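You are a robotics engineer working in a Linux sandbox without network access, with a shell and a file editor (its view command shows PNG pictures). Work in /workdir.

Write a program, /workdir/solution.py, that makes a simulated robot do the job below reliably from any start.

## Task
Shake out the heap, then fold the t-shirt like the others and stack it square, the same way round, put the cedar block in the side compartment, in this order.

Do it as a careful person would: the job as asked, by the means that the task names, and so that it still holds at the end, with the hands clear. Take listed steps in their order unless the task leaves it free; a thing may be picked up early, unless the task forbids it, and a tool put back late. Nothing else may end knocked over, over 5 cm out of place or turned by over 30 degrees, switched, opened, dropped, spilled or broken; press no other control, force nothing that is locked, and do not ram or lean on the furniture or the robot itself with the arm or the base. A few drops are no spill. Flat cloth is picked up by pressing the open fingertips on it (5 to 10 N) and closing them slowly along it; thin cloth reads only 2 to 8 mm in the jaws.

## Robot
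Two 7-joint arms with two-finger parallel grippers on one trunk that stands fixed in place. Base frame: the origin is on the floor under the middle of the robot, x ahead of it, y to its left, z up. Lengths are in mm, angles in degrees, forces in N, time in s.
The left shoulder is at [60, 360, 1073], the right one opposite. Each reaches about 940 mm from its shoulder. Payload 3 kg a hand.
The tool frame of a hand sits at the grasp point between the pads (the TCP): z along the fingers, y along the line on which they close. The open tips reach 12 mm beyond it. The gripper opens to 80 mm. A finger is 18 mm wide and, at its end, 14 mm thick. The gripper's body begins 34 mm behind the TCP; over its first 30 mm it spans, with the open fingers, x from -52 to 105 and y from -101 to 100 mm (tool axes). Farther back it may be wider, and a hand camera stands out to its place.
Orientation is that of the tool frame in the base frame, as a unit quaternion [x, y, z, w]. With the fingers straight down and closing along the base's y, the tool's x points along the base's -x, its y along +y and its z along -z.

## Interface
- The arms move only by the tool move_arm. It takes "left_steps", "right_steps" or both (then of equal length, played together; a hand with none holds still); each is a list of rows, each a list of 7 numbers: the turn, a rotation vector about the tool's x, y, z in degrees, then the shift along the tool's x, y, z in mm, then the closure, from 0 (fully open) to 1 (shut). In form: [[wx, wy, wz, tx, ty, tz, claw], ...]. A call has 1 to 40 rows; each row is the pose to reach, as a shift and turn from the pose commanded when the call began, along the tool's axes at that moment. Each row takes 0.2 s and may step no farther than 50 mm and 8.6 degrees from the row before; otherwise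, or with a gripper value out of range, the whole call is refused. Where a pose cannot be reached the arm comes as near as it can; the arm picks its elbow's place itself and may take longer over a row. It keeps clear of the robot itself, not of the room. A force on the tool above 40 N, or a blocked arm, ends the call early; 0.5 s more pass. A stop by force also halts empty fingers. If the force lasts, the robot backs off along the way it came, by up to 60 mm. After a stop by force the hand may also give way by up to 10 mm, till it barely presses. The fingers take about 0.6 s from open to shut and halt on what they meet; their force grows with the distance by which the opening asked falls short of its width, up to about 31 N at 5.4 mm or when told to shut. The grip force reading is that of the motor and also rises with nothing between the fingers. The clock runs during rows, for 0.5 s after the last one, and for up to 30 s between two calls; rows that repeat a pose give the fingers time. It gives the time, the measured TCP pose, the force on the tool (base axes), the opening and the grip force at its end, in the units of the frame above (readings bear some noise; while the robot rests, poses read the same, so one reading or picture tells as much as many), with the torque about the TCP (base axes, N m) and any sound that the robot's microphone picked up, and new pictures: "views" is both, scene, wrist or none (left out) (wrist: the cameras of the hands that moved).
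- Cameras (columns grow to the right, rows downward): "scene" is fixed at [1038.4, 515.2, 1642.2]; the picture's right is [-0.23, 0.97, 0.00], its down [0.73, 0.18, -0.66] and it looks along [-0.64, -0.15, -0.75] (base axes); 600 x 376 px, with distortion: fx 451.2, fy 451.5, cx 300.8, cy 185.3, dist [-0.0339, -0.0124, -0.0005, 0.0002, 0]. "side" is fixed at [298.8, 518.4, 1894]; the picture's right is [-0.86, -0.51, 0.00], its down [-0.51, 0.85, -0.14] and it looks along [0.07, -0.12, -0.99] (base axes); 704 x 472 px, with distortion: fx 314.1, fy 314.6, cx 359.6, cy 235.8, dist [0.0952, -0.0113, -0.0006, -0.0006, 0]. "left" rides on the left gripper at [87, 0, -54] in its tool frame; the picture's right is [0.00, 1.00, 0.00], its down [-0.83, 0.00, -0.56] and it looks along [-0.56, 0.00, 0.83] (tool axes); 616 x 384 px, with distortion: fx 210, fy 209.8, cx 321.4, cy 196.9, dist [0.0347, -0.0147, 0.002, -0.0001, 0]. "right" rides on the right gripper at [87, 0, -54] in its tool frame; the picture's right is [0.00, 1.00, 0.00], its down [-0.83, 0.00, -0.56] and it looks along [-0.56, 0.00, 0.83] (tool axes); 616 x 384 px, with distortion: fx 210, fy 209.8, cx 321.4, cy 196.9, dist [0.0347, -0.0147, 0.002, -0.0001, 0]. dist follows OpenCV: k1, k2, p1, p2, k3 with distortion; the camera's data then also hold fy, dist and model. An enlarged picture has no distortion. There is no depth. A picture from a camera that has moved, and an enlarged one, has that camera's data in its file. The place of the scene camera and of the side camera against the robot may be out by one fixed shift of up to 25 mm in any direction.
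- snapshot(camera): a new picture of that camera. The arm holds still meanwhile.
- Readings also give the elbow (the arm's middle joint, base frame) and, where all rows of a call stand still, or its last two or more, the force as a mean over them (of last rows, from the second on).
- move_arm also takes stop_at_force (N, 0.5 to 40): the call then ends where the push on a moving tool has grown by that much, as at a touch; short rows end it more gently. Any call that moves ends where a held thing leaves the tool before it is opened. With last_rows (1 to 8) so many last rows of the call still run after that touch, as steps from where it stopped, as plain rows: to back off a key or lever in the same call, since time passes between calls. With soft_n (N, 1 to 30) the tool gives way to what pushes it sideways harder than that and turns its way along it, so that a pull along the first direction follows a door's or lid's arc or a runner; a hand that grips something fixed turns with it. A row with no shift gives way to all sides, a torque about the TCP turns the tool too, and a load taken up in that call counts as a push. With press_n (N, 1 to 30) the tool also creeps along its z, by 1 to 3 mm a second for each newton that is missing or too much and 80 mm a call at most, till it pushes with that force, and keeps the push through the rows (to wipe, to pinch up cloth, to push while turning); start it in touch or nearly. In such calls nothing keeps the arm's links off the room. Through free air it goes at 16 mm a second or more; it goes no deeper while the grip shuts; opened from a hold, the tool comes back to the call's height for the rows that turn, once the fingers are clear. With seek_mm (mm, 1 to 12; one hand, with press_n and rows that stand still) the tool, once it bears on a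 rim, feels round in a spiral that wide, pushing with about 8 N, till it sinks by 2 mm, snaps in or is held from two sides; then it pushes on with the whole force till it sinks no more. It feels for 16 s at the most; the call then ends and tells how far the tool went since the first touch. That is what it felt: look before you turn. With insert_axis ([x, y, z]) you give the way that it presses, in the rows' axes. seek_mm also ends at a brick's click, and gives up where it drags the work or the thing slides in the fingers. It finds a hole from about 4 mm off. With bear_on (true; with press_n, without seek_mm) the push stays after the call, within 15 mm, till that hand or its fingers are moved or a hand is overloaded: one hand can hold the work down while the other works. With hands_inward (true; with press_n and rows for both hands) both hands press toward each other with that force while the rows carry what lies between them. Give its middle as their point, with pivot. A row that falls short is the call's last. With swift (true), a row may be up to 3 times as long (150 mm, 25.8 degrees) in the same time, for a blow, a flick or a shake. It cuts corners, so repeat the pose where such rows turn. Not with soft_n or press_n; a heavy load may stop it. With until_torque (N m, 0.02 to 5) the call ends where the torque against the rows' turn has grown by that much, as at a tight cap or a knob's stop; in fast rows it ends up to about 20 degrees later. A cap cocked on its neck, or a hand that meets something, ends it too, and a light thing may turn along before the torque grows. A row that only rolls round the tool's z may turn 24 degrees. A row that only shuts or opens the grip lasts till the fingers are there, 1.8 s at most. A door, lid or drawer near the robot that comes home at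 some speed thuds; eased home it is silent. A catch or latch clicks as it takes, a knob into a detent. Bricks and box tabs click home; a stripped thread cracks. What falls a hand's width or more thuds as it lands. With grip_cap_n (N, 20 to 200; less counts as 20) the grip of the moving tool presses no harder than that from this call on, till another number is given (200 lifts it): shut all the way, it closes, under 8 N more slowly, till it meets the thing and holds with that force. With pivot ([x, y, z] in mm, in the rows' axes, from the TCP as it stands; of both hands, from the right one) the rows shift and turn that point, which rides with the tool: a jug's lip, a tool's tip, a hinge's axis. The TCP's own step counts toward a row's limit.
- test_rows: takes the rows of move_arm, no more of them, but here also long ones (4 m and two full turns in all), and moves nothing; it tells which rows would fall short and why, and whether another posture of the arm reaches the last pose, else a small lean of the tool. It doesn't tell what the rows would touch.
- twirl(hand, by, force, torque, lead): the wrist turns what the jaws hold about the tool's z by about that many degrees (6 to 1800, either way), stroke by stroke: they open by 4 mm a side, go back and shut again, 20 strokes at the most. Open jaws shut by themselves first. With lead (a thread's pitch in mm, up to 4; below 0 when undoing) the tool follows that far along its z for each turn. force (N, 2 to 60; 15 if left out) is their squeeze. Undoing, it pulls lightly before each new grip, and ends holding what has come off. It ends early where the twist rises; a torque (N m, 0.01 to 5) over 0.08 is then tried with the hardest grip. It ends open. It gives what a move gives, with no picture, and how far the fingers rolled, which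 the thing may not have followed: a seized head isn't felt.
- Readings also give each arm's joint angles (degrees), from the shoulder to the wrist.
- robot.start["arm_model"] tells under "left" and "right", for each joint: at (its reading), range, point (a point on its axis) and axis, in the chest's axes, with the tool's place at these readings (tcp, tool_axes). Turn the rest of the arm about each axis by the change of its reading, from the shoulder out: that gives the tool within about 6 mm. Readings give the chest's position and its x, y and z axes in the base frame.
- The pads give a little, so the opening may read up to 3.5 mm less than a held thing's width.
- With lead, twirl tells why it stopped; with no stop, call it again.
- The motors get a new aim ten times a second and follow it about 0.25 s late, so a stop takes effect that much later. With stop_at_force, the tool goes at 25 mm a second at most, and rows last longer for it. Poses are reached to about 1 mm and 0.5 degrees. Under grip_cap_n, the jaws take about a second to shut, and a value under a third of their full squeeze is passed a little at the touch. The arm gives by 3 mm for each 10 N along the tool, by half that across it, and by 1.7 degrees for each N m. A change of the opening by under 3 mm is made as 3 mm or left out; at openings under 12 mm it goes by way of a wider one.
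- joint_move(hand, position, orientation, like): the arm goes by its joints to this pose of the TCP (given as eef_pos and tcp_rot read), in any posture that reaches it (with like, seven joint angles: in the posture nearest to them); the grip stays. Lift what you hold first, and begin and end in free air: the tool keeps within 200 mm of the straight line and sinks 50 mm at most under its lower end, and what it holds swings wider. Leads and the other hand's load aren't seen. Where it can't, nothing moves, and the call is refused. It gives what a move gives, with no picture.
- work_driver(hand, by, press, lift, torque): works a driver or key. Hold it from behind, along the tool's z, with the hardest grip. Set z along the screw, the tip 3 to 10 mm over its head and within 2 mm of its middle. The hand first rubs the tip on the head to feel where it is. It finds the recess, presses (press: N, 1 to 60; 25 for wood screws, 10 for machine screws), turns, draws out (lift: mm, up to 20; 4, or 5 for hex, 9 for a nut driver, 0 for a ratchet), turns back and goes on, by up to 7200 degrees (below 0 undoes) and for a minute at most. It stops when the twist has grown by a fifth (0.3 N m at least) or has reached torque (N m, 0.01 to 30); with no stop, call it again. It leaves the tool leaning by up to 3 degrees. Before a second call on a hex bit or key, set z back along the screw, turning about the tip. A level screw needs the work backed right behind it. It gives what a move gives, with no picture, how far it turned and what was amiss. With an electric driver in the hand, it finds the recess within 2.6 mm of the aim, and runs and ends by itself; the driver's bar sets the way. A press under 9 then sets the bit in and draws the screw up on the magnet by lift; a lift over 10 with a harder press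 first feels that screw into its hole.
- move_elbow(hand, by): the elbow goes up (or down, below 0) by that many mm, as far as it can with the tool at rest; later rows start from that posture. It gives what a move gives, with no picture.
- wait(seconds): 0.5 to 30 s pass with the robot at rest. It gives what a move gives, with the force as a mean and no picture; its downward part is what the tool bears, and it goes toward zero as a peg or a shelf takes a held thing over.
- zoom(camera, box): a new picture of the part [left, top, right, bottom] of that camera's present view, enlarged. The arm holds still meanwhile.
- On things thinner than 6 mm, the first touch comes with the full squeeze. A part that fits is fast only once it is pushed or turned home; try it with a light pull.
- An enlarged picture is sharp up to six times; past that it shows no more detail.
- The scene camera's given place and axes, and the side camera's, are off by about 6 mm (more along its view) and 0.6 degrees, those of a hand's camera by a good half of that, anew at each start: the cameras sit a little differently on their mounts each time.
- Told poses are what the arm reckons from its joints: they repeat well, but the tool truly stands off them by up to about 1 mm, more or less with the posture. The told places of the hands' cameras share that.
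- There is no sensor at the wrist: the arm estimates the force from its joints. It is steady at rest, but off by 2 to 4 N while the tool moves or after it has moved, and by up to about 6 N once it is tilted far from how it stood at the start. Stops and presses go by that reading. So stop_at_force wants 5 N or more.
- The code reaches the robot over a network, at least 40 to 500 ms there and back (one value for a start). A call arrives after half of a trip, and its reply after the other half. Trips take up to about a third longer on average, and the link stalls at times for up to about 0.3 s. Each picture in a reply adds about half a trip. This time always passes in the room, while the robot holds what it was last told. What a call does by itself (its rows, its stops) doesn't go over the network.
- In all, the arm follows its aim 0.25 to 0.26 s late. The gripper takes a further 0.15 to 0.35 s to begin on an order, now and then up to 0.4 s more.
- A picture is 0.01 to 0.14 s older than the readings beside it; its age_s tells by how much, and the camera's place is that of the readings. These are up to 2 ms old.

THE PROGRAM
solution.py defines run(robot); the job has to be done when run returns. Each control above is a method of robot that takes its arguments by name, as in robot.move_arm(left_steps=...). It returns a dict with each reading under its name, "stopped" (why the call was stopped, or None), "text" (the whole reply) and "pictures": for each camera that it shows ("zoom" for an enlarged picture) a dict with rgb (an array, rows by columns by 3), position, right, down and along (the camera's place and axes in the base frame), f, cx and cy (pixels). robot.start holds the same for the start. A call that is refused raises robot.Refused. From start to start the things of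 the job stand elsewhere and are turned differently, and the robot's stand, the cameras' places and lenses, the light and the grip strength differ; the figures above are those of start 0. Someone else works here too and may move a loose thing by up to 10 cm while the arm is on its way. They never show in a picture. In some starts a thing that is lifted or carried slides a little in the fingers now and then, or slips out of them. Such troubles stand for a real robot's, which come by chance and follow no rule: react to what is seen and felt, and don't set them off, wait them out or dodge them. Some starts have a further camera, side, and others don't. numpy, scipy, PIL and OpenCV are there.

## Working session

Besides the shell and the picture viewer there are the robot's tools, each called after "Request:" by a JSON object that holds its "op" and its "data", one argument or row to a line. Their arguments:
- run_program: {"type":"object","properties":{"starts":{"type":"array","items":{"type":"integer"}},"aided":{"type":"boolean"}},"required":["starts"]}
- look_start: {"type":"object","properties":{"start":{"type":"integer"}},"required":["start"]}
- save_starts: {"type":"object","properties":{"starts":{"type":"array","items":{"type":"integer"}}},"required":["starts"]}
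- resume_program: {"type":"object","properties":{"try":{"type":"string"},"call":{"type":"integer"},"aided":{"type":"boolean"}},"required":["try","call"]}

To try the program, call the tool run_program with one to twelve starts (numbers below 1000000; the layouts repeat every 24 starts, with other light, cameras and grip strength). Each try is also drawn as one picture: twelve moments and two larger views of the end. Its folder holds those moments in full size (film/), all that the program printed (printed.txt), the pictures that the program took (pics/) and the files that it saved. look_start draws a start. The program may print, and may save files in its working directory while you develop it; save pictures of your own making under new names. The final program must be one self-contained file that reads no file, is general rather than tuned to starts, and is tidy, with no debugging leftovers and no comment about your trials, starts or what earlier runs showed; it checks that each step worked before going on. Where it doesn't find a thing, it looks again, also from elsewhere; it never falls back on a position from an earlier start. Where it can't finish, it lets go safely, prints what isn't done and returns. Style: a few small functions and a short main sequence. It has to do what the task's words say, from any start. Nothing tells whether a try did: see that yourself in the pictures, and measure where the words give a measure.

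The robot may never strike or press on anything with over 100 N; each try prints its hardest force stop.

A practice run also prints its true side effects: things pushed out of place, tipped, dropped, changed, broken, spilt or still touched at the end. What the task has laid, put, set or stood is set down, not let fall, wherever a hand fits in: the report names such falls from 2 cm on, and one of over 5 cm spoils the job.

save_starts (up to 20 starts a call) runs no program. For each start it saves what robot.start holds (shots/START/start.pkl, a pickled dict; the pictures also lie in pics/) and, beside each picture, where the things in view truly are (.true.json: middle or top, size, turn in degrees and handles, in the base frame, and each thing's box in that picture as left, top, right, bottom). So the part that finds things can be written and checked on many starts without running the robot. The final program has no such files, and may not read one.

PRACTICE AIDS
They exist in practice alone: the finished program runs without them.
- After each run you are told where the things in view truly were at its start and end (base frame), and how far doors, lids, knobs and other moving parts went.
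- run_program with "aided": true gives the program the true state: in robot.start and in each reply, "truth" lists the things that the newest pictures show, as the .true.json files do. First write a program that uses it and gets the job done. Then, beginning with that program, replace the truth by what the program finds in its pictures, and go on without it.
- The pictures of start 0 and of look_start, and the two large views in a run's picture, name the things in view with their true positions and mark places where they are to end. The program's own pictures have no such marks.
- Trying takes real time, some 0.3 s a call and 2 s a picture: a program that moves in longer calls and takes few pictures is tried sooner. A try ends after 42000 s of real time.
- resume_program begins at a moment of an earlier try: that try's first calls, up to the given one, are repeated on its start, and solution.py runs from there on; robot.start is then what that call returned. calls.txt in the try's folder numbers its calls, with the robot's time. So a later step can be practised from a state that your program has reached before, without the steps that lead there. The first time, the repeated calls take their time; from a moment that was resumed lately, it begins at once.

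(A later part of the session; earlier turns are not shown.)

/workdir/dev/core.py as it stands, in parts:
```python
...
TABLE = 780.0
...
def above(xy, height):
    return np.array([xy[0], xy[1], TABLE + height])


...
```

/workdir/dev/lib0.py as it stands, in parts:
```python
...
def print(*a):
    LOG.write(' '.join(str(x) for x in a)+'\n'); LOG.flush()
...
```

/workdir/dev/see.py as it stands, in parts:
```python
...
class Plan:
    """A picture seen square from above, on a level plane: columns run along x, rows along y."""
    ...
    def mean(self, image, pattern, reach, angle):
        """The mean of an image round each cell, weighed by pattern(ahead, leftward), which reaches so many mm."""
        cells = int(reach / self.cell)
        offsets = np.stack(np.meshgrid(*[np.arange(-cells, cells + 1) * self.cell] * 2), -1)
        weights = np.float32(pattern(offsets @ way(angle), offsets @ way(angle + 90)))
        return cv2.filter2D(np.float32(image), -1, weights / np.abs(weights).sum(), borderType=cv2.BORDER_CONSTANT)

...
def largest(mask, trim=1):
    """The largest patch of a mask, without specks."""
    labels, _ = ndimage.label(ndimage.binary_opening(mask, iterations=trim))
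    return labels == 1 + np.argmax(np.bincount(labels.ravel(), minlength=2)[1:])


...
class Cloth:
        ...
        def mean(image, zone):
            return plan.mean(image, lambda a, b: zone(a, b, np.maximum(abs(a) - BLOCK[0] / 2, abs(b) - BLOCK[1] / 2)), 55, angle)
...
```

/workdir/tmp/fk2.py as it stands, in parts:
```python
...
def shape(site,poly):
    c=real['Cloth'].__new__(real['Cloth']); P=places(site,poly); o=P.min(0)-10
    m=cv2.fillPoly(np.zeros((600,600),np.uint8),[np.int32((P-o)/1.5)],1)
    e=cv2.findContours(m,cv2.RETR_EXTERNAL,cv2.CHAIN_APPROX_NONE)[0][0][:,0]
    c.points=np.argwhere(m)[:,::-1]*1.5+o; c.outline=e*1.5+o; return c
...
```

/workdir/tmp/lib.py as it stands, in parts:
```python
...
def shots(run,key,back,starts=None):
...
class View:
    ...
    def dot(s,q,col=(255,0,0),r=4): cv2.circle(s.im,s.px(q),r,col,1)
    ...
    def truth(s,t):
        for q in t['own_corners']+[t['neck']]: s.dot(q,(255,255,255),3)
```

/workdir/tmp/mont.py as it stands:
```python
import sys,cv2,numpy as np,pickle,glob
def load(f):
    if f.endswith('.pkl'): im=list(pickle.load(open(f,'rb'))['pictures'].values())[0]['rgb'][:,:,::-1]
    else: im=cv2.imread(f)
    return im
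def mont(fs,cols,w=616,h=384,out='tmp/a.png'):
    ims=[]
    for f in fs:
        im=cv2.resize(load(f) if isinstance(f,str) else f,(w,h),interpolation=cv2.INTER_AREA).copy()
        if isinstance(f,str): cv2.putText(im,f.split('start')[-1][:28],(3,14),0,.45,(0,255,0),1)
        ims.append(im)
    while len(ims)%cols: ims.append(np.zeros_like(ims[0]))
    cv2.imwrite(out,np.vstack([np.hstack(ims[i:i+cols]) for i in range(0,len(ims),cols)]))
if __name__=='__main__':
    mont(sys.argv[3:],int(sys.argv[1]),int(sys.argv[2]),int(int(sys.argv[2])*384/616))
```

```bash
cd /workdir && cat runs/017_start11/log.txt | cut -c1-420
```

```text
  #1 snapshot left [[620, -716, 781], [647, -777, 781], [664, -816, 785], [581, -644, 781]] [ 623 -839  781] 0.24 853.0
  #2 snapshot right [[620, -716, 781], [647, -777, 781], [664, -816, 785], [581, -644, 781]] [ 623 -839  781] 0.24 853.0
  #3 t=1.6 (8) 3 L[ 405  -65 1185] F[ 1 -2  0] o79.9 j[ 45  -3   6 105   0  78  51] R[ 432 -511 1151] F[-1  0  0] o79.9 j[-22 -29   0 135   0  73 -22] 
  #4 t=3.2 (13) 4 R[ 677 -398 1183] F[-1  0  2] o79.9 j[-11  26  12  64  -5 108  -1] 
  #5 t=5.8 (25) 6 L[ 678  397 1183] F[2 0 0] o79.9 j[ 10  27 -20  63   6 108  -7] 
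===== A
  #6 t=9.1 (38) joint_move L[ 454 -152  926] F[3 1 0] o79.9 j[ 37  24  17 113 -24  36  50] 
  #7 t=13.3 (52) joint_move R[ 608 -205  935] F[0 0 4] o79.9 j[  -4   20   19  113    2   59 -146] 
  #8 t=15.4 (62) 4 L[ 477 -160  822] F[3 1 1] o79.9 j[ 40  38  12 107 -31  28  54] R[ 581 -195  810] F[1 1 2] o79.9 j[  16   29    0  119   12   44 -153]  left hand out of reach, approached as far as the arm can: row 4 (row 4: the arm would meet the other arm; short by 23.0 mm and 0.0 degrees)
  #9 t=16.2 (64) 1 L[ 482 -161  800] F[2 1 0] o79.9 j[ 41  41  10 105 -31  26  55] R[ 580 -193  808] F[-1  1  2] o79.9 j[  16   29    0  119   12   43 -153] 
  #10 t=17.6 (69) 4 L[ 481 -160  879] F[3 1 0] o0.0 j[ 40  31  12 110 -30  28  54] R[ 582 -195  879] F[0 0 2] o0.0 j[  16   20    0  121   10   48 -151] 
  #11 t=18.5 (74) 7 L[ 480 -161  885] F[ 3  1 -1] o0.0 j[ 40  30  12 110 -30  28  53] R[ 582 -194  908] F[0 2 1] o0.0 j[  16   17    0  120   10   52 -151]  left hand out of reach, approached as far as the arm can: row 1 (row 1: the arm would meet the other arm; short by 22.0 mm and 0.0 degrees)
  #12 t=19.6 (78) 7 L[ 480 -161  922] F[2 0 0] o0.0 j[ 38  26  14 111 -27  32  51] R[ 582 -194  956] F[ 0 -1  1] o0.0 j[  15   12    0  119    9   58 -150]  left hand out of reach, approached as far as the arm can: row 2 (row 2: the arm would meet the other arm; short by 18.0 mm and 0.0 degrees)
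  #13 t=20.6 (83) 6 L[ 481 -160  955] F[ 1  0 -1] o0.0 j[ 37  23  15 110 -24  35  49] R[ 582 -194  996] F[2 0 0] o0.0 j[  15    9    0  117    9   63 -149]  left hand out of reach, approached as far as the arm can: row 2 (row 2: the arm would meet the other arm; short by 18.0 mm and 0.0 degrees)
  #14 t=21.5 (85) 5 L[ 480 -160  976] F[ 2  0 -2] o0.0 j[ 37  21  16 110 -23  37  47] R[ 582 -194 1012] F[2 2 3] o0.0 j[  15    8    1  116    8   65 -149]  left hand out of reach, approached as far as the arm can: row 1 (row 1: the arm would meet the other arm; short by 3.0 mm and 0.0 degrees)
FAIL an arm could not get where it was to go
time: 21.5
left_eef_pos: [480.3, -160.1, 975.7]
left_tcp_rot: [0.175, 0.974, -0.034, 0.141]
left_ft_force: [1.7, 0.3, -1.5]
left_moment: [-0.09, 0.1, -0.08]
left_opening: 0.0
left_grip_force: 31.1
left_joint angles: [36.8, 21.1, 16.3, 109.7, -22.6, 37.1, 47.4]
left_elbow: [196.8, 229.2, 1339.0]
left hand out of reach, approached as far as the arm can: row 1 (row 1: the arm would meet the other arm; short by 3.0 mm and 0.0 degrees)
right_eef_pos: [581.8, -193.9, 1012.2]
right_tcp_rot: [0.98, -0.171, -0.096, -0.028]
right_ft_force: [2.4, 1.9, 3.2]
right_moment: [-0.27, 0.24, 0.3]
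right_opening: 0.0
right_grip_force: 33.0
right_joint angles: [14.8, 8.2, 0.6, 115.7, 8.4, 65.0, -148.9]
right_elbow: [181.9, -327.1, 1374.0]
left joints allow a turn about the tool's z of: [90.0, -80.0]
right joints allow a turn about the tool's z of: [270.0, -60.0]
chest position: [0.0, 0.0, 1073.0]
chest axes: 
  #15 snapshot scene [[620, -716, 781], [647, -777, 781], [664, -816, 785], [581, -644, 781]] [ 623 -839  781] 0.24 853.0
  #16 t=23.5 (93) 6 L[ 476 -159  880] F[ 2 -2  1] o0.0 j[ 40  30  12 111 -30  27  54] R[ 586 -195  880] F[0 0 2] o0.0 j[  17   20   -2  120   11   49 -152] 
  #17 t=24.9 (97) 7 L[ 476 -159  941] F[2 1 0] o0.0 j[ 38  24  15 111 -25  33  50] R[ 586 -195  964] F[ 0 -1  0] o0.0 j[  16   12   -1  117   10   59 -151]  left hand out of reach, approached as far as the arm can: row 3 (row 3: the arm would meet the other arm; short by 23.0 mm and 0.0 degrees)
  #18 t=25.9 (100) 5 L[ 476 -159  979] F[2 2 0] o0.0 j[ 37  20  16 111 -22  37  47] R[ 586 -195 1009] F[0 0 0] o0.0 j[  16    9   -1  115    9   65 -150]  left hand out of reach, approached as far as the arm can: row 2 (row 2: the arm would meet the other arm; short by 17.0 mm and 0.0 degrees)
  #19 t=26.8 (102) 4 L[ 476 -158  999] F[4 1 0] o0.0 j[ 37  19  17 110 -21  39  46] R[ 586 -196 1025] F[1 0 0] o0.0 j[  16    8   -1  114    9   67 -149]  left hand out of reach, approached as far as the arm can: row 1 (row 1: the arm would meet the other arm; short by 3.0 mm and 0.0 degrees)
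  #20 t=27.7 (107) 3 L[ 476 -159 1006] F[1 1 2] o0.0 j[ 37  18  17 110 -20  40  46] R[ 586 -196 1043] F[-1  0  2] o0.0 j[  16    7   -1  113    9   69 -149]  left hand out of reach, approached as far as the arm can: row 1 (row 1: the arm would meet the other arm; short by 19.0 mm and 0.0 degrees)
FAIL an arm could not get where it was to go
time: 27.7
left_eef_pos: [475.5, -158.6, 1006.0]
left_tcp_rot: [0.176, 0.974, -0.034, 0.14]
left_ft_force: [1.4, 1.1, 1.5]
left_moment: [-0.18, 0.17, -0.11]
left_opening: 0.0
left_grip_force: 30.9
left_joint angles: [36.6, 18.0, 17.0, 109.6, -20.4, 40.2, 45.8]
left_elbow: [183.9, 238.0, 1348.9]
left hand out of reach, approached as far as the arm can: row 1 (row 1: the arm would meet the other arm; short by 19.0 mm and 0.0 degrees)
right_eef_pos: [585.9, -195.5, 1042.8]
right_tcp_rot: [0.98, -0.173, -0.098, -0.032]
right_ft_force: [-0.7, 0.3, 1.7]
right_moment: [-0.14, 0.16, 0.19]
right_opening: 0.0
right_grip_force: 32.4
right_joint angles: [15.8, 6.9, -1.0, 112.6, 8.7, 69.4, -148.9]
right_elbow: [176.0, -328.9, 1377.1]
left joints allow a turn about the tool's z of: [270.0, -80.0]
right joints allow a turn about the tool's z of: [270.0, -60.0]
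chest position: [0.0, 0.0, 1073.0]
chest a
  #21 snapshot scene [[620, -716, 781], [647, -777, 781], [664, -816, 785], [581, -644, 781]] [ 623 -839  781] 0.24 853.0
  #22 t=30.5 (116) move_elbow R[ 586 -196 1043] F[-1  1  3] o0.0 j[ -56   27   80  112  -19   71 -129] 
time: 30.5
left_eef_pos: [475.7, -158.7, 1005.9]
left_tcp_rot: [0.176, 0.974, -0.034, 0.14]
left_ft_force: [3.5, 0.8, -0.8]
left_moment: [-0.12, 0.35, -0.12]
left_opening: 0.0
left_grip_force: 31.7
left_joint angles: [36.6, 18.0, 17.0, 109.6, -20.4, 40.1, 45.8]
left_elbow: [183.9, 238.0, 1348.9]
rig [215.1, -446.2, 1347.0]
  #23 t=32.7 (124) 7 L[ 472 -157  880] F[ 2  1 -1] o0.0 j[ 40  29  11 112 -30  27  54] R[ 589 -196  880] F[0 2 3] o0.0 j[ -42   39   60  118  -32   55 -124] 
  #24 t=34.7 (131) 7 L[ 472 -157 1075] F[2 2 0] o0.0 j[ 36  13  18 106 -16  48  42] R[ 592 -197 1077] F[-1  1  2] o0.0 j[ -57   26   81  108  -16   76 -130] 
OK
  #25 t=36.7 (137) move_elbow L[ 472 -157 1076] F[3 2 1] o0.0 j[ -7  30  71 104 -45  58  59] 
time: 36.7
left_eef_pos: [471.5, -156.8, 1075.8]
left_tcp_rot: [0.175, 0.974, -0.033, 0.141]
left_ft_force: [3.1, 1.7, 1.1]
left_moment: [-0.21, 0.24, -0.02]
left_opening: 0.0
left_grip_force: 31.3
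left_joint angles: [-7.4, 29.6, 70.7, 103.8, -44.8, 58.3, 58.8]
left_elbow: [249.0, 306.0, 1334.0]
rig [249.0, 306.0, 1334.0]
  #26 t=37.8 (142) move_elbow L[ 472 -157 1076] F[2 0 1] o0.0 j[-12  40  80 103 -56  66  64] 
time: 37.8
left_eef_pos: [471.5, -156.9, 1075.9]
left_tcp_rot: [0.176, 0.974, -0.034, 0.141]
left_ft_force: [2.1, 0.5, 0.6]
left_moment: [-0.18, 0.29, -0.04]
left_opening: 0.0
left_grip_force: 31.5
left_joint angles: [-11.7, 40.0, 80.5, 102.6, -56.2, 65.5, 64.1]
left_elbow: [285.8, 323.7, 1306.0]
ri [285.8, 323.7, 1306.0]
  #27 t=39.7 (150) move_elbow L[ 471 -157 1076] F[2 0 0] o0.0 j[ 20  15  36 106 -22  50  46] 
time: 39.7
left_eef_pos: [471.3, -157.1, 1076.2]
left_tcp_rot: [0.176, 0.974, -0.034, 0.141]
left_ft_force: [2.0, -0.2, -0.1]
left_moment: [-0.17, 0.22, -0.04]
left_opening: 0.0
left_grip_force: 31.2
left_joint angles: [19.5, 14.9, 36.4, 105.7, -22.5, 49.6, 46.2]
left_elbow: [181.0, 265.1, 1361.3]
l [181.0, 265.1, 1361.3]
  #28 t=40.8 (155) move_elbow R[ 591 -197 1077] F[0 0 2] o0.0 j[ -59   38   88  107  -28   80 -121] 
time: 40.8
left_eef_pos: [471.5, -157.2, 1076.0]
left_tcp_rot: [0.176, 0.974, -0.034, 0.141]
left_ft_force: [1.5, 1.3, -1.2]
left_moment: [-0.32, 0.16, -0.13]
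left_opening: 0.0
left_grip_force: 31.2
left_joint angles: [19.4, 15.0, 36.4, 105.7, -22.6, 49.6, 46.3]
left_elbow: [181.0, 265.1, 1361.3]
ri [232.1, -485.0, 1320.0]
  #29 t=41.9 (161) move_elbow R[ 591 -197 1077] F[0 1 2] o0.0 j[ -58   48   93  106  -37   85 -116] 
time: 41.9
left_eef_pos: [471.5, -157.1, 1076.0]
left_tcp_rot: [0.176, 0.974, -0.034, 0.141]
left_ft_force: [2.1, 0.3, -0.3]
left_moment: [-0.18, 0.19, -0.08]
left_opening: 0.0
left_grip_force: 31.3
left_joint angles: [19.4, 15.0, 36.4, 105.7, -22.6, 49.6, 46.3]
left_elbow: [181.0, 265.1, 1361.3]
ri [251.0, -512.9, 1289.0]
  #30 t=43.7 (165) move_elbow R[ 591 -196 1077] F[-1  0  2] o0.0 j[ -42   12   61  109   -2   74 -141] 
time: 43.7
left_eef_pos: [471.3, -157.0, 1076.0]
left_tcp_rot: [0.176, 0.974, -0.034, 0.141]
left_ft_force: [1.5, 1.6, 0.7]
left_moment: [-0.26, 0.1, -0.13]
left_opening: 0.0
left_grip_force: 31.3
left_joint angles: [19.4, 15.0, 36.4, 105.7, -22.6, 49.6, 46.3]
left_elbow: [181.0, 265.1, 1361.3]
righ [185.0, -377.0, 1374.2]
  #31 t=44.9 (169) 3 L[ 445 -144 1171] F[3 0 1] o0.0 j[ 18   6  38 102 -14  60  41] R[ 608 -206 1174] F[0 1 2] o0.0 j[ -41   13   60   93   -3   89 -140] 
  #32 t=48.9 (182) joint_move R[ 677 -398 1182] F[0 2 2] o0.0 j[  0  26  -4  64   0 108  -4] 
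  #33 t=50.2 (186) 1 R[ 677 -398 1182] F[2 1 2] o79.9 j[  0  26  -4  64   0 107  -4] 
  #34 t=52.4 (192) 7 L[ 676  398 1181] F[ 3 -1  1] o79.9 j[ -9  26   8  64  -4 108  -2] 
===== B
  #35 t=55.3 (201) joint_move L[364 743 928] F[3 1 0] o79.9 j[-29   3 -22 138   2  39  33] 
  #36 t=57.8 (207) joint_move R[334 388 924] F[ 1 -1  1] o79.9 j[ 53  57  29  59 -25  63  -6] 
  #37 t=59.4 (211) 4 L[364 742 798] F[2 2 0] o79.9 j[-31  23 -18 138  19  22  21] R[335 401 794] F[-1  1  1] o79.9 j[ 58  72  25  49 -26  57  -6] 
  #38 t=62.4 (219) 10 L[ 364  738 1220] F[2 1 0] o0.0 j[-24 -17 -23 114  -7  79  40] R[ 335  407 1220] F[0 0 3] o0.0 j[ 55  42  30  48 -22  68  -8] 
OK
  #39 t=64.1 (224) move_elbow L[ 363  738 1220] F[ 1  2 -1] o0.0 j[ 16 -30 -53 113 -24  84  55] 
time: 64.1
left_eef_pos: [363.3, 738.2, 1219.6]
left_tcp_rot: [-0.682, 0.731, 0.003, 0.025]
left_ft_force: [1.1, 2.4, -1.2]
left_moment: [-0.33, 0.07, 0.06]
left_opening: 0.0
left_grip_force: 34.0
left_joint angles: [15.6, -30.0, -52.6, 113.3, -24.4, 83.5, 54.7]
left_elbow: [-32.9, 454.0, 1371.9]
ri [-32.9, 454.0, 1371.9]
  #40 t=65.2 (227) move_elbow L[ 364  738 1220] F[ 1  1 -2] o0.0 j[ 27 -39 -58 112 -33  88  62] 
time: 65.2
left_eef_pos: [363.8, 737.8, 1220.0]
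left_tcp_rot: [-0.681, 0.732, 0.003, 0.026]
left_ft_force: [1.1, 0.8, -1.5]
left_moment: [-0.18, 0.09, 0.15]
left_opening: 0.0
left_grip_force: 34.0
left_joint angles: [27.2, -39.0, -57.5, 112.4, -33.4, 88.3, 61.8]
left_elbow: [-55.1, 497.1, 1346.0]
ri [-55.1, 497.1, 1346.0]
  #41 t=66.8 (231) move_elbow L[ 364  737 1220] F[2 2 2] o0.0 j[ -6 -21 -38 114 -13  80  46] 
time: 66.8
left_eef_pos: [363.6, 737.1, 1220.2]
left_tcp_rot: [-0.681, 0.732, 0.003, 0.026]
left_ft_force: [2.0, 1.6, 1.9]
left_moment: [-0.26, 0.26, -0.07]
left_opening: 0.0
left_grip_force: 33.8
left_joint angles: [-5.5, -21.0, -38.3, 114.2, -13.4, 79.8, 45.7]
left_elbow: [3.1, 405.9, 1391.0]
left [3.1, 405.9, 1391.0]
  #42 t=68.5 (236) move_elbow R[ 335  407 1220] F[1 2 3] o0.0 j[ 42  54  69  46 -57  76   1] 
time: 68.5
left_eef_pos: [363.4, 737.3, 1220.4]
left_tcp_rot: [-0.681, 0.732, 0.003, 0.025]
left_ft_force: [1.8, 2.0, 1.7]
left_moment: [-0.34, 0.22, -0.06]
left_opening: 0.0
left_grip_force: 34.1
left_joint angles: [-5.4, -21.0, -38.3, 114.2, -13.5, 79.8, 45.7]
left_elbow: [3.1, 405.9, 1391.0]
righ [209.1, -118.8, 1236.0]
  #43 t=70.0 (241) move_elbow R[ 336  407 1220] F[-1  4  1] o0.0 j[ 41  66  98  44 -86  86   3] 
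time: 70.0
left_eef_pos: [363.6, 737.3, 1220.4]
left_tcp_rot: [-0.681, 0.732, 0.003, 0.025]
left_ft_force: [2.1, 2.3, 2.0]
left_moment: [-0.39, 0.18, -0.06]
left_opening: 0.0
left_grip_force: 33.8
left_joint angles: [-5.4, -21.0, -38.4, 114.2, -13.5, 79.8, 45.7]
left_elbow: [3.1, 405.9, 1391.0]
righ [220.9, -110.0, 1208.9]
  #44 t=72.4 (247) move_elbow R[ 335  407 1220] F[0 2 2] o0.0 j[ 59  40  21  48 -16  66 -10] 
time: 72.4
left_eef_pos: [363.5, 737.4, 1220.4]
left_tcp_rot: [-0.681, 0.732, 0.003, 0.025]
left_ft_force: [0.8, 1.8, 0.8]
left_moment: [-0.27, -0.1, -0.05]
left_opening: 0.0
left_grip_force: 34.0
left_joint angles: [-5.4, -21.0, -38.4, 114.2, -13.5, 79.8, 45.7]
left_elbow: [3.1, 405.9, 1391.0]
righ [168.1, -118.9, 1265.1]
  #45 t=73.7 (250) 3 L[ 360  733 1320] F[ 1  1 -1] o0.0 j[ -5 -18 -37  97 -11  94  44] R[ 320  364 1309] F[0 2 1] o0.0 j[ 59  33  22  46 -14  76 -10] 
  #46 t=76.1 (258) joint_move R[ 676 -400 1183] F[0 1 2] o0.0 j[  0  26  -5  64   1 108  -4] 
  #47 t=77.5 (261) 1 R[ 678 -397 1182] F[-1  1  2] o79.9 j[  1  26  -5  64   1 108  -5] 
  #48 t=79.7 (267) joint_move L[ 677  398 1182] F[ 1 -1  0] o0.0 j[  1  26  -6  63   1 108  -5] 
  #49 t=81.0 (271) 1 L[ 676  399 1182] F[ 2 -1  1] o79.7 j[  1  26  -6  64   1 108  -5] 
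```

```bash
cd /workdir && cat tmp/zs.py; python3 tmp/zs.py 016 band 1 5 380
```

```text
# zooms preceding given note keywords, for a run
import sys,re,glob; sys.path.insert(0,'tmp')
from mont import mont
run,key,back,cols,w=sys.argv[1],sys.argv[2],int(sys.argv[3]),int(sys.argv[4]),int(sys.argv[5]); fs=[]
for d in sorted(glob.glob(f'runs/{run}_start*')):
    if len(sys.argv)>6 and d.split('start')[1] not in sys.argv[6:]: continue
    z=[]
    for l in open(d+'/log.txt'):
        m=re.match(r'  #(\d+) (zoom|snapshot)',l)
        if m: z.append(int(m[1]))
        if l.startswith(key): fs+=glob.glob(f'{d}/{z[-back]:03d}_*.pkl')
mont(fs,cols,w,int(w*384/616)); print(len(fs))
9
```

View /workdir/tmp/a.png

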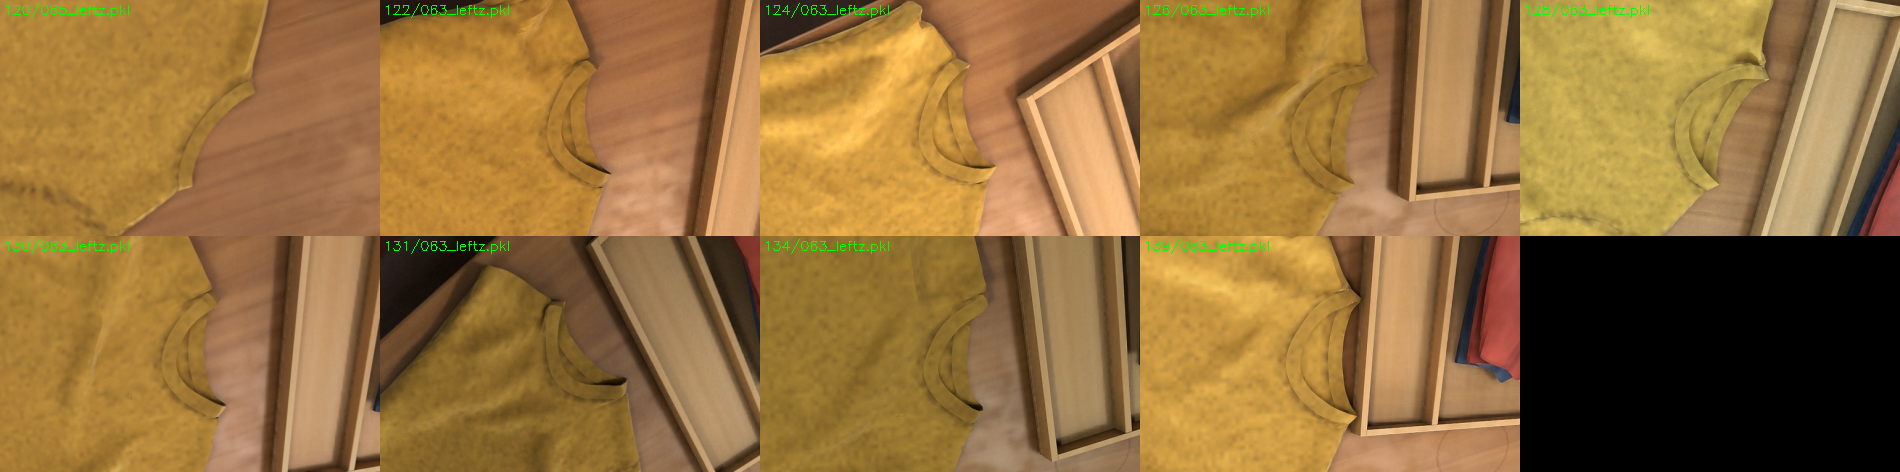

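```bash
cd /workdir && cat > tmp/v1.py <<'E'
from lib import *
ims=[]
for run in ('016','014'):
  seen={}
  for name,pic,t,l in shots(run,'tip left',1):
    n=name.split('/')[0]; seen[n]=seen.get(n,0)+1
    if seen[n]%2: continue
    p=np.array(re.findall(r'-?[\d.]+',l.split('left')[1]),float)
    v=View(pic,above(p,8),170,310,name); v.dot(p,(255,0,0)); v.truth(t); ims.append(v.im[:310,:310])
ims=[cv2.copyMakeBorder(i,0,310-i.shape[0],0,310-i.shape[1],0) for i in ims]
while len(ims)%6: ims.append(0*ims[0])
cv2.imwrite('tmp/a.png',np.vstack([np.hstack(ims[i:i+6]) for i in range(0,len(ims),6)]))
E
python3 tmp/v1.py; for s in 125 134; do echo == $s; grep -A14 "^taut" runs/016_start$s/log.txt | grep -v "move_arm None" | cut -c1-200 | sed -n '1,12p'; done; grep -v "move_arm None" runs/016_start125/log.txt | tail -32 | head -16 | cut -c1-200
```

```text
== 125
taut 330 507
  #42 t=103.1 (3310) 1 L[ 774  430 1211] F[ 1 -2  2] o2.0 j[ -7  30   2  57  -1  87 -58] R[ 650  -52 1211] F[0 3 0] o2.9 j[22 19  8 74 -2 85 23] 
  #43 t=105.5 (3405) 8 L[ 774  430 1211] F[ 0 -3  2] o2.0 j[ -7  30   3  58  -1  86 -58] R[ 649  -53 1211] F[0 4 2] o2.9 j[21 19  8 74 -2 85 23] 
  #44 t=109.3 (3490) 15 L[871 402 905] F[ 3 -3  1] o2.0 j[ -4  60   3  50  -3  64 -55] R[746 -75 907] F[0 3 2] o2.9 j[18 44  6 79 -5 54 19] 
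  #45 t=110.7 (3550) 1 L[871 404 904] F[3 0 1] o23.9 j[ -4  60   3  50  -3  64 -55] 
  #46 t=112.7 (3642) 4 L[ 866  403 1034] F[2 0 4] o79.9 j[ -4  58   3  36  -3  81 -55] 
  #47 t=114.2 (3714) 4 L[ 725  214 1056] F[1 0 1] o79.9 j[13 35  0 68  0 90  0] 
  #48 zoom left [[752, -72, 890], [755, 49, 781], [895, 195, 785], [572, 93, 782]] [801 225 782] 0.44 906.0
tip left [722.9 194.8]
  #49 t=115.8 (3795) 2 L[722 194 934] F[2 1 2] o40.0 j[13 32  1 94  0 55  0] 
  #50 t=117.4 (3859) 4 L[724 195 804] F[2 0 3] o40.0 j[13 44  1 94  0 42  0] 
  #51 t=125.3 (4065) 8 L[724 194 794] F[-1  1 10] o0.0 j[13 45  1 94  0 41  0] 
== 134
taut 370 508
  #42 t=92.2 (2740) 1 L[ 765  387 1209] F[ 0 -3  0] o3.4 j[ -2  29   0  57   0  90 -58] R[ 589  -79 1210] F[2 1 1] o1.7 j[20  5  9 93 -1 79 28] 
  #43 t=94.7 (2881) 8 L[ 765  387 1211] F[-1 -2 -1] o3.4 j[ -2  29   0  57   0  90 -58] R[ 589  -80 1210] F[2 1 1] o1.7 j[19  5  9 93 -1 80 28] 
  #44 t=98.4 (3047) 15 L[858 350 906] F[ 0 -2  1] o3.1 j[  0  58   1  53  -1  66 -55] R[ 682 -113  904] F[1 0 2] o1.7 j[ 16  31   6 101  -5  45  24] 
  #45 t=99.7 (3088) 1 L[858 350 904] F[ 0 -1  0] o24.1 j[  0  58   1  53  -1  66 -55] 
  #46 t=101.7 (3151) 4 L[ 855  351 1034] F[ 0 -1 -1] o79.6 j[  0  56   2  38  -1  83 -55] 
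  #47 t=103.1 (3196) 4 L[ 705  175 1052] F[0 0 0] o79.6 j[17 35 -2 68  1 92  0] 
  #48 zoom left [[694, -102, 886], [666, 121, 789], [870, 288, 781], [577, 135, 781]] [797 266 782] 0.42 903.0
tip left [640.1 180.4]
  #49 t=104.9 (3274) 2 L[639 180 935] F[-1 -1 -1] o39.8 j[ 20  19  -3 114   2  47  -2] 
  #50 t=106.4 (3336) 4 L[640 181 804] F[ 0 -1  0] o39.8 j[ 19  34  -2 114   2  33  -2] 
  #51 t=109.8 (3445) 8 L[642 179 795] F[-1 -1  7] o3.4 j[ 20  35  -2 114   2  31  -1] 
  #45 t=110.7 (3550) 1 L[871 404 904] F[3 0 1] o23.9 j[ -4  60   3  50  -3  64 -55] 
  #46 t=112.7 (3642) 4 L[ 866  403 1034] F[2 0 4] o79.9 j[ -4  58   3  36  -3  81 -55] 
  #47 t=114.2 (3714) 4 L[ 725  214 1056] F[1 0 1] o79.9 j[13 35  0 68  0 90  0] 
  #48 zoom left [[752, -72, 890], [755, 49, 781], [895, 195, 785], [572, 93, 782]] [801 225 782] 0.44 906.0
tip left [722.9 194.8]
  #49 t=115.8 (3795) 2 L[722 194 934] F[2 1 2] o40.0 j[13 32  1 94  0 55  0] 
  #50 t=117.4 (3859) 4 L[724 195 804] F[2 0 3] o40.0 j[13 44  1 94  0 42  0] 
  #51 t=125.3 (4065) 8 L[724 194 794] F[-1  1 10] o0.0 j[13 45  1 94  0 41  0] 
  #52 t=127.4 (4123) 1 L[724 195 795] F[2 1 4] o39.9 j[13 45  1 94  0 41  0] 
  #53 t=128.2 (4145) 1 L[722 195 815] F[2 0 2] o40.0 j[14 42  0 95 -1 42  0] 
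  #54 t=129.1 (4169) 1 L[723 194 804] F[2 0 2] o40.0 j[13 44  1 94  0 42  0] 
  #55 t=141.4 (4527) 8 L[724 193 794] F[1 1 9] o0.0 j[13 45  1 94  0 41  0] 
  #56 t=143.2 (4580) 1 L[724 193 795] F[2 2 6] o39.9 j[13 45  1 94  0 41  0] 
  #57 t=144.2 (4628) 1 L[722 196 816] F[2 1 1] o40.0 j[14 42  1 95 -1 42  1] 
  #58 t=145.1 (4666) 1 L[723 195 804] F[2 0 2] o40.0 j[13 44  1 94 -1 42  0] 
  #59 t=153.0 (4892) 8 L[724 194 794] F[-1  0 11] o0.0 j[13 45  1 94 -1 41  0] 
```

View /workdir/tmp/a.png

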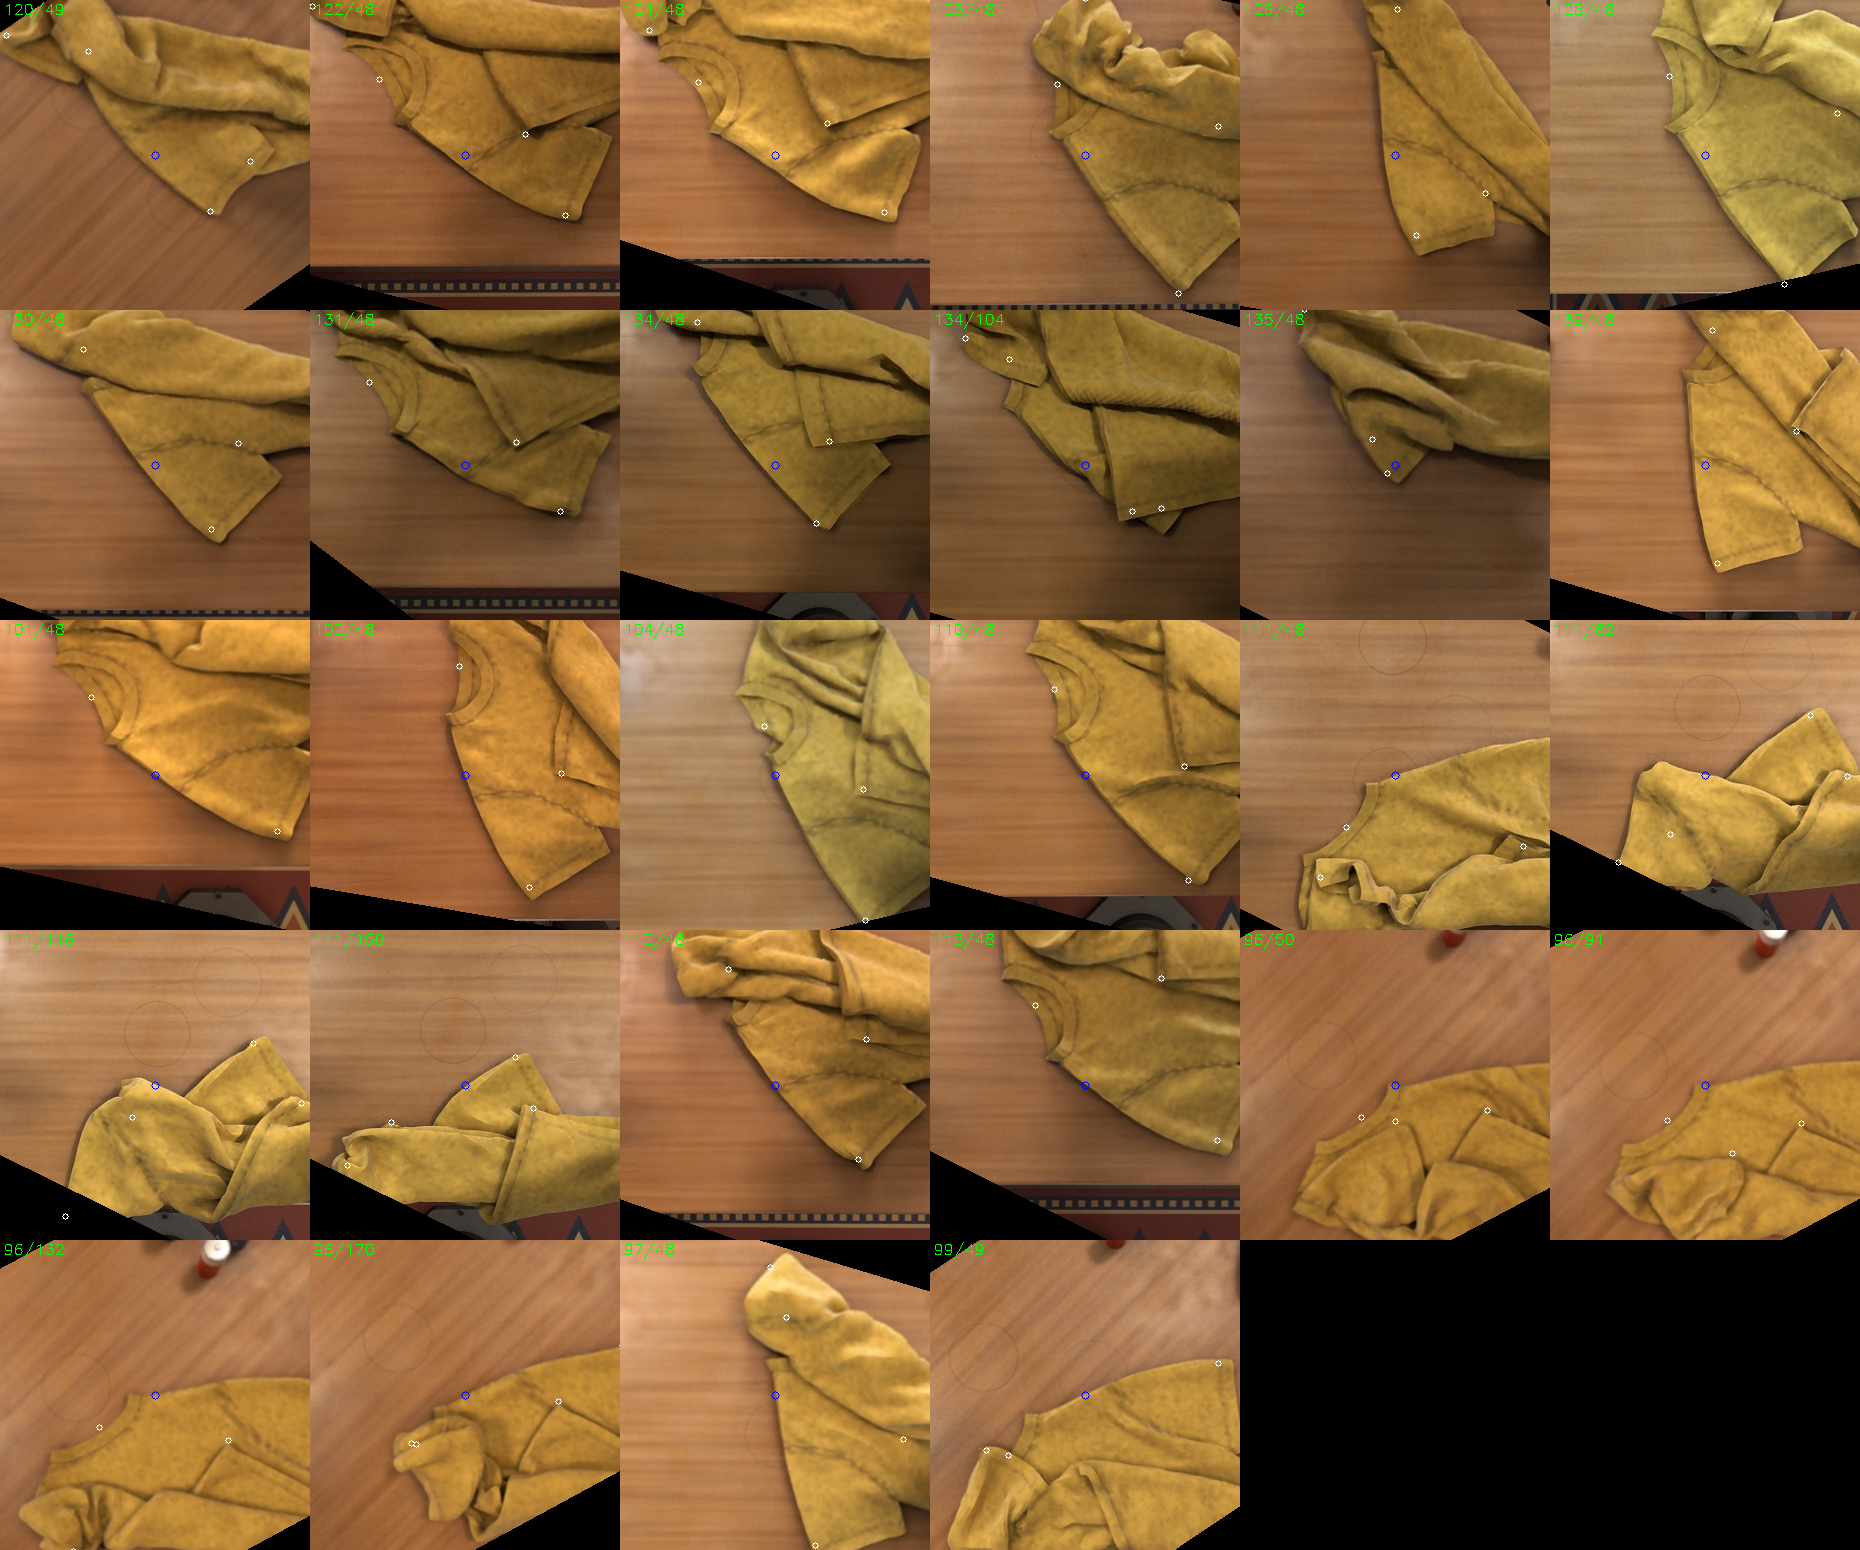

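```bash
cd /workdir && cat > tmp/v2.py <<'E'
from lib import *
run=sys.argv[1]; W=380
rows=[]
for key,lv,half in (('flat',6,330),('strip',12,260),('stack',60,170)):
  ims=[]
  for name,pic,t,l in shots(run,key,1,[int(a) for a in sys.argv[2:]] or None):
    plan=Plan(pic,pic['position']+pic['along']*((pic['position'][2]-TABLE-lv)/-pic['along'][2]),700,4); c=plan.xy[largest(plan.yellow,3)].mean(0)
    v=View(pic,above(c,lv),half,W,name); 
    if t: v.truth(t)
    ims.append(cv2.resize(v.im,(W,W))); print(name,l.strip()[:230])
  while len(ims)%5: ims.append(0*ims[0])
  rows+=[np.hstack(ims[i:i+5]) for i in range(0,len(ims),5)]
cv2.imwrite('tmp/a.png',np.vstack(rows))
E
python3 tmp/v2.py 016 124 126 130 131 139; grep -h "^collar" runs/016*/log.txt
```

```text
124/62 flat 0.86 [689.5 137.4  87. ]
126/62 flat 0.87 [598.5 253.7  69. ]
130/62 flat 0.92 [694.9 130.1  87. ]
131/62 flat 0.88 [677.1 -72.3  99. ]
139/62 flat 0.89 [594.1 199.7  75. ]
124/79 strip [658.6  37.7  20.4] neck [220.   -2.6] 2 [[-84, -83, -85, -87, -88, -86, -83, -80], [-30, 90, 91, 87, 86, 87, 88, 90]]
126/79 strip [648.8 152.7  23.7] neck [220.1  -3.5] -1 [[-88, -91, -91, -90, -92, -90, -86, -88], [94, 94, 91, 90, 89, 89, 93, 95]]
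130/80 strip [673.   47.3  26.9] neck [220.1   4.1] -4 [[-94, -95, -93, -93, -90, -86, -82, -74], [-5, 94, 96, 93, 91, 91, 92, 91]]
131/79 strip [ 666.5 -109.1   68.9] neck [220.    1.9] 2 [[-89, -91, -88, -88, -88, -86, -86, -84], [109, 91, 92, 88, 87, 87, 88, 88]]
139/80 strip [651.9 102.3  33.5] neck [220.1   3.3] -1 [[-80, -84, -89, -92, -95, -92, -95, -96], [101, 100, 97, 93, 90, 89, 90, 91]]
124/106 stack [-114.  115.  -95.  108.] 229 204 -1 fill 0.91 [[-89, -92, -89, -93, -91], [99, 95, 98, 103, 103]]
126/105 stack [-111.  118. -103.  111.] 228 214 1 fill 0.89 [[-93, -96, -97, -98, -101], [95, 94, 99, 106, 105]]
130/106 stack [-115.  114. -104.  109.] 220 215 -5 fill 0.85 [[-89, -84, -93, -102, -92], [92, 98, 98, 102, 107]]
131/106 stack [-111.  128. -100.  104.] 238 203 2 fill 0.86 [[-97, -95, -97, -96, -94], [87, 90, 100, 101, 100]]
139/106 stack [-106.  126. -121.  115.] 227 237 5 fill 0.81 [[-73, -91, -105, -114, -114], [101, 97, 104, 112, 104]]
collar [114.6  -8.7] -0.5882281363734023
collar [116.8  -3.3] 0.8279134390307661
collar [107.5  -5.8] -7.182337191531246
collar [120.8  16.9] 7.84213511336867
collar [119.4   5.6] 10.683169355982216
```

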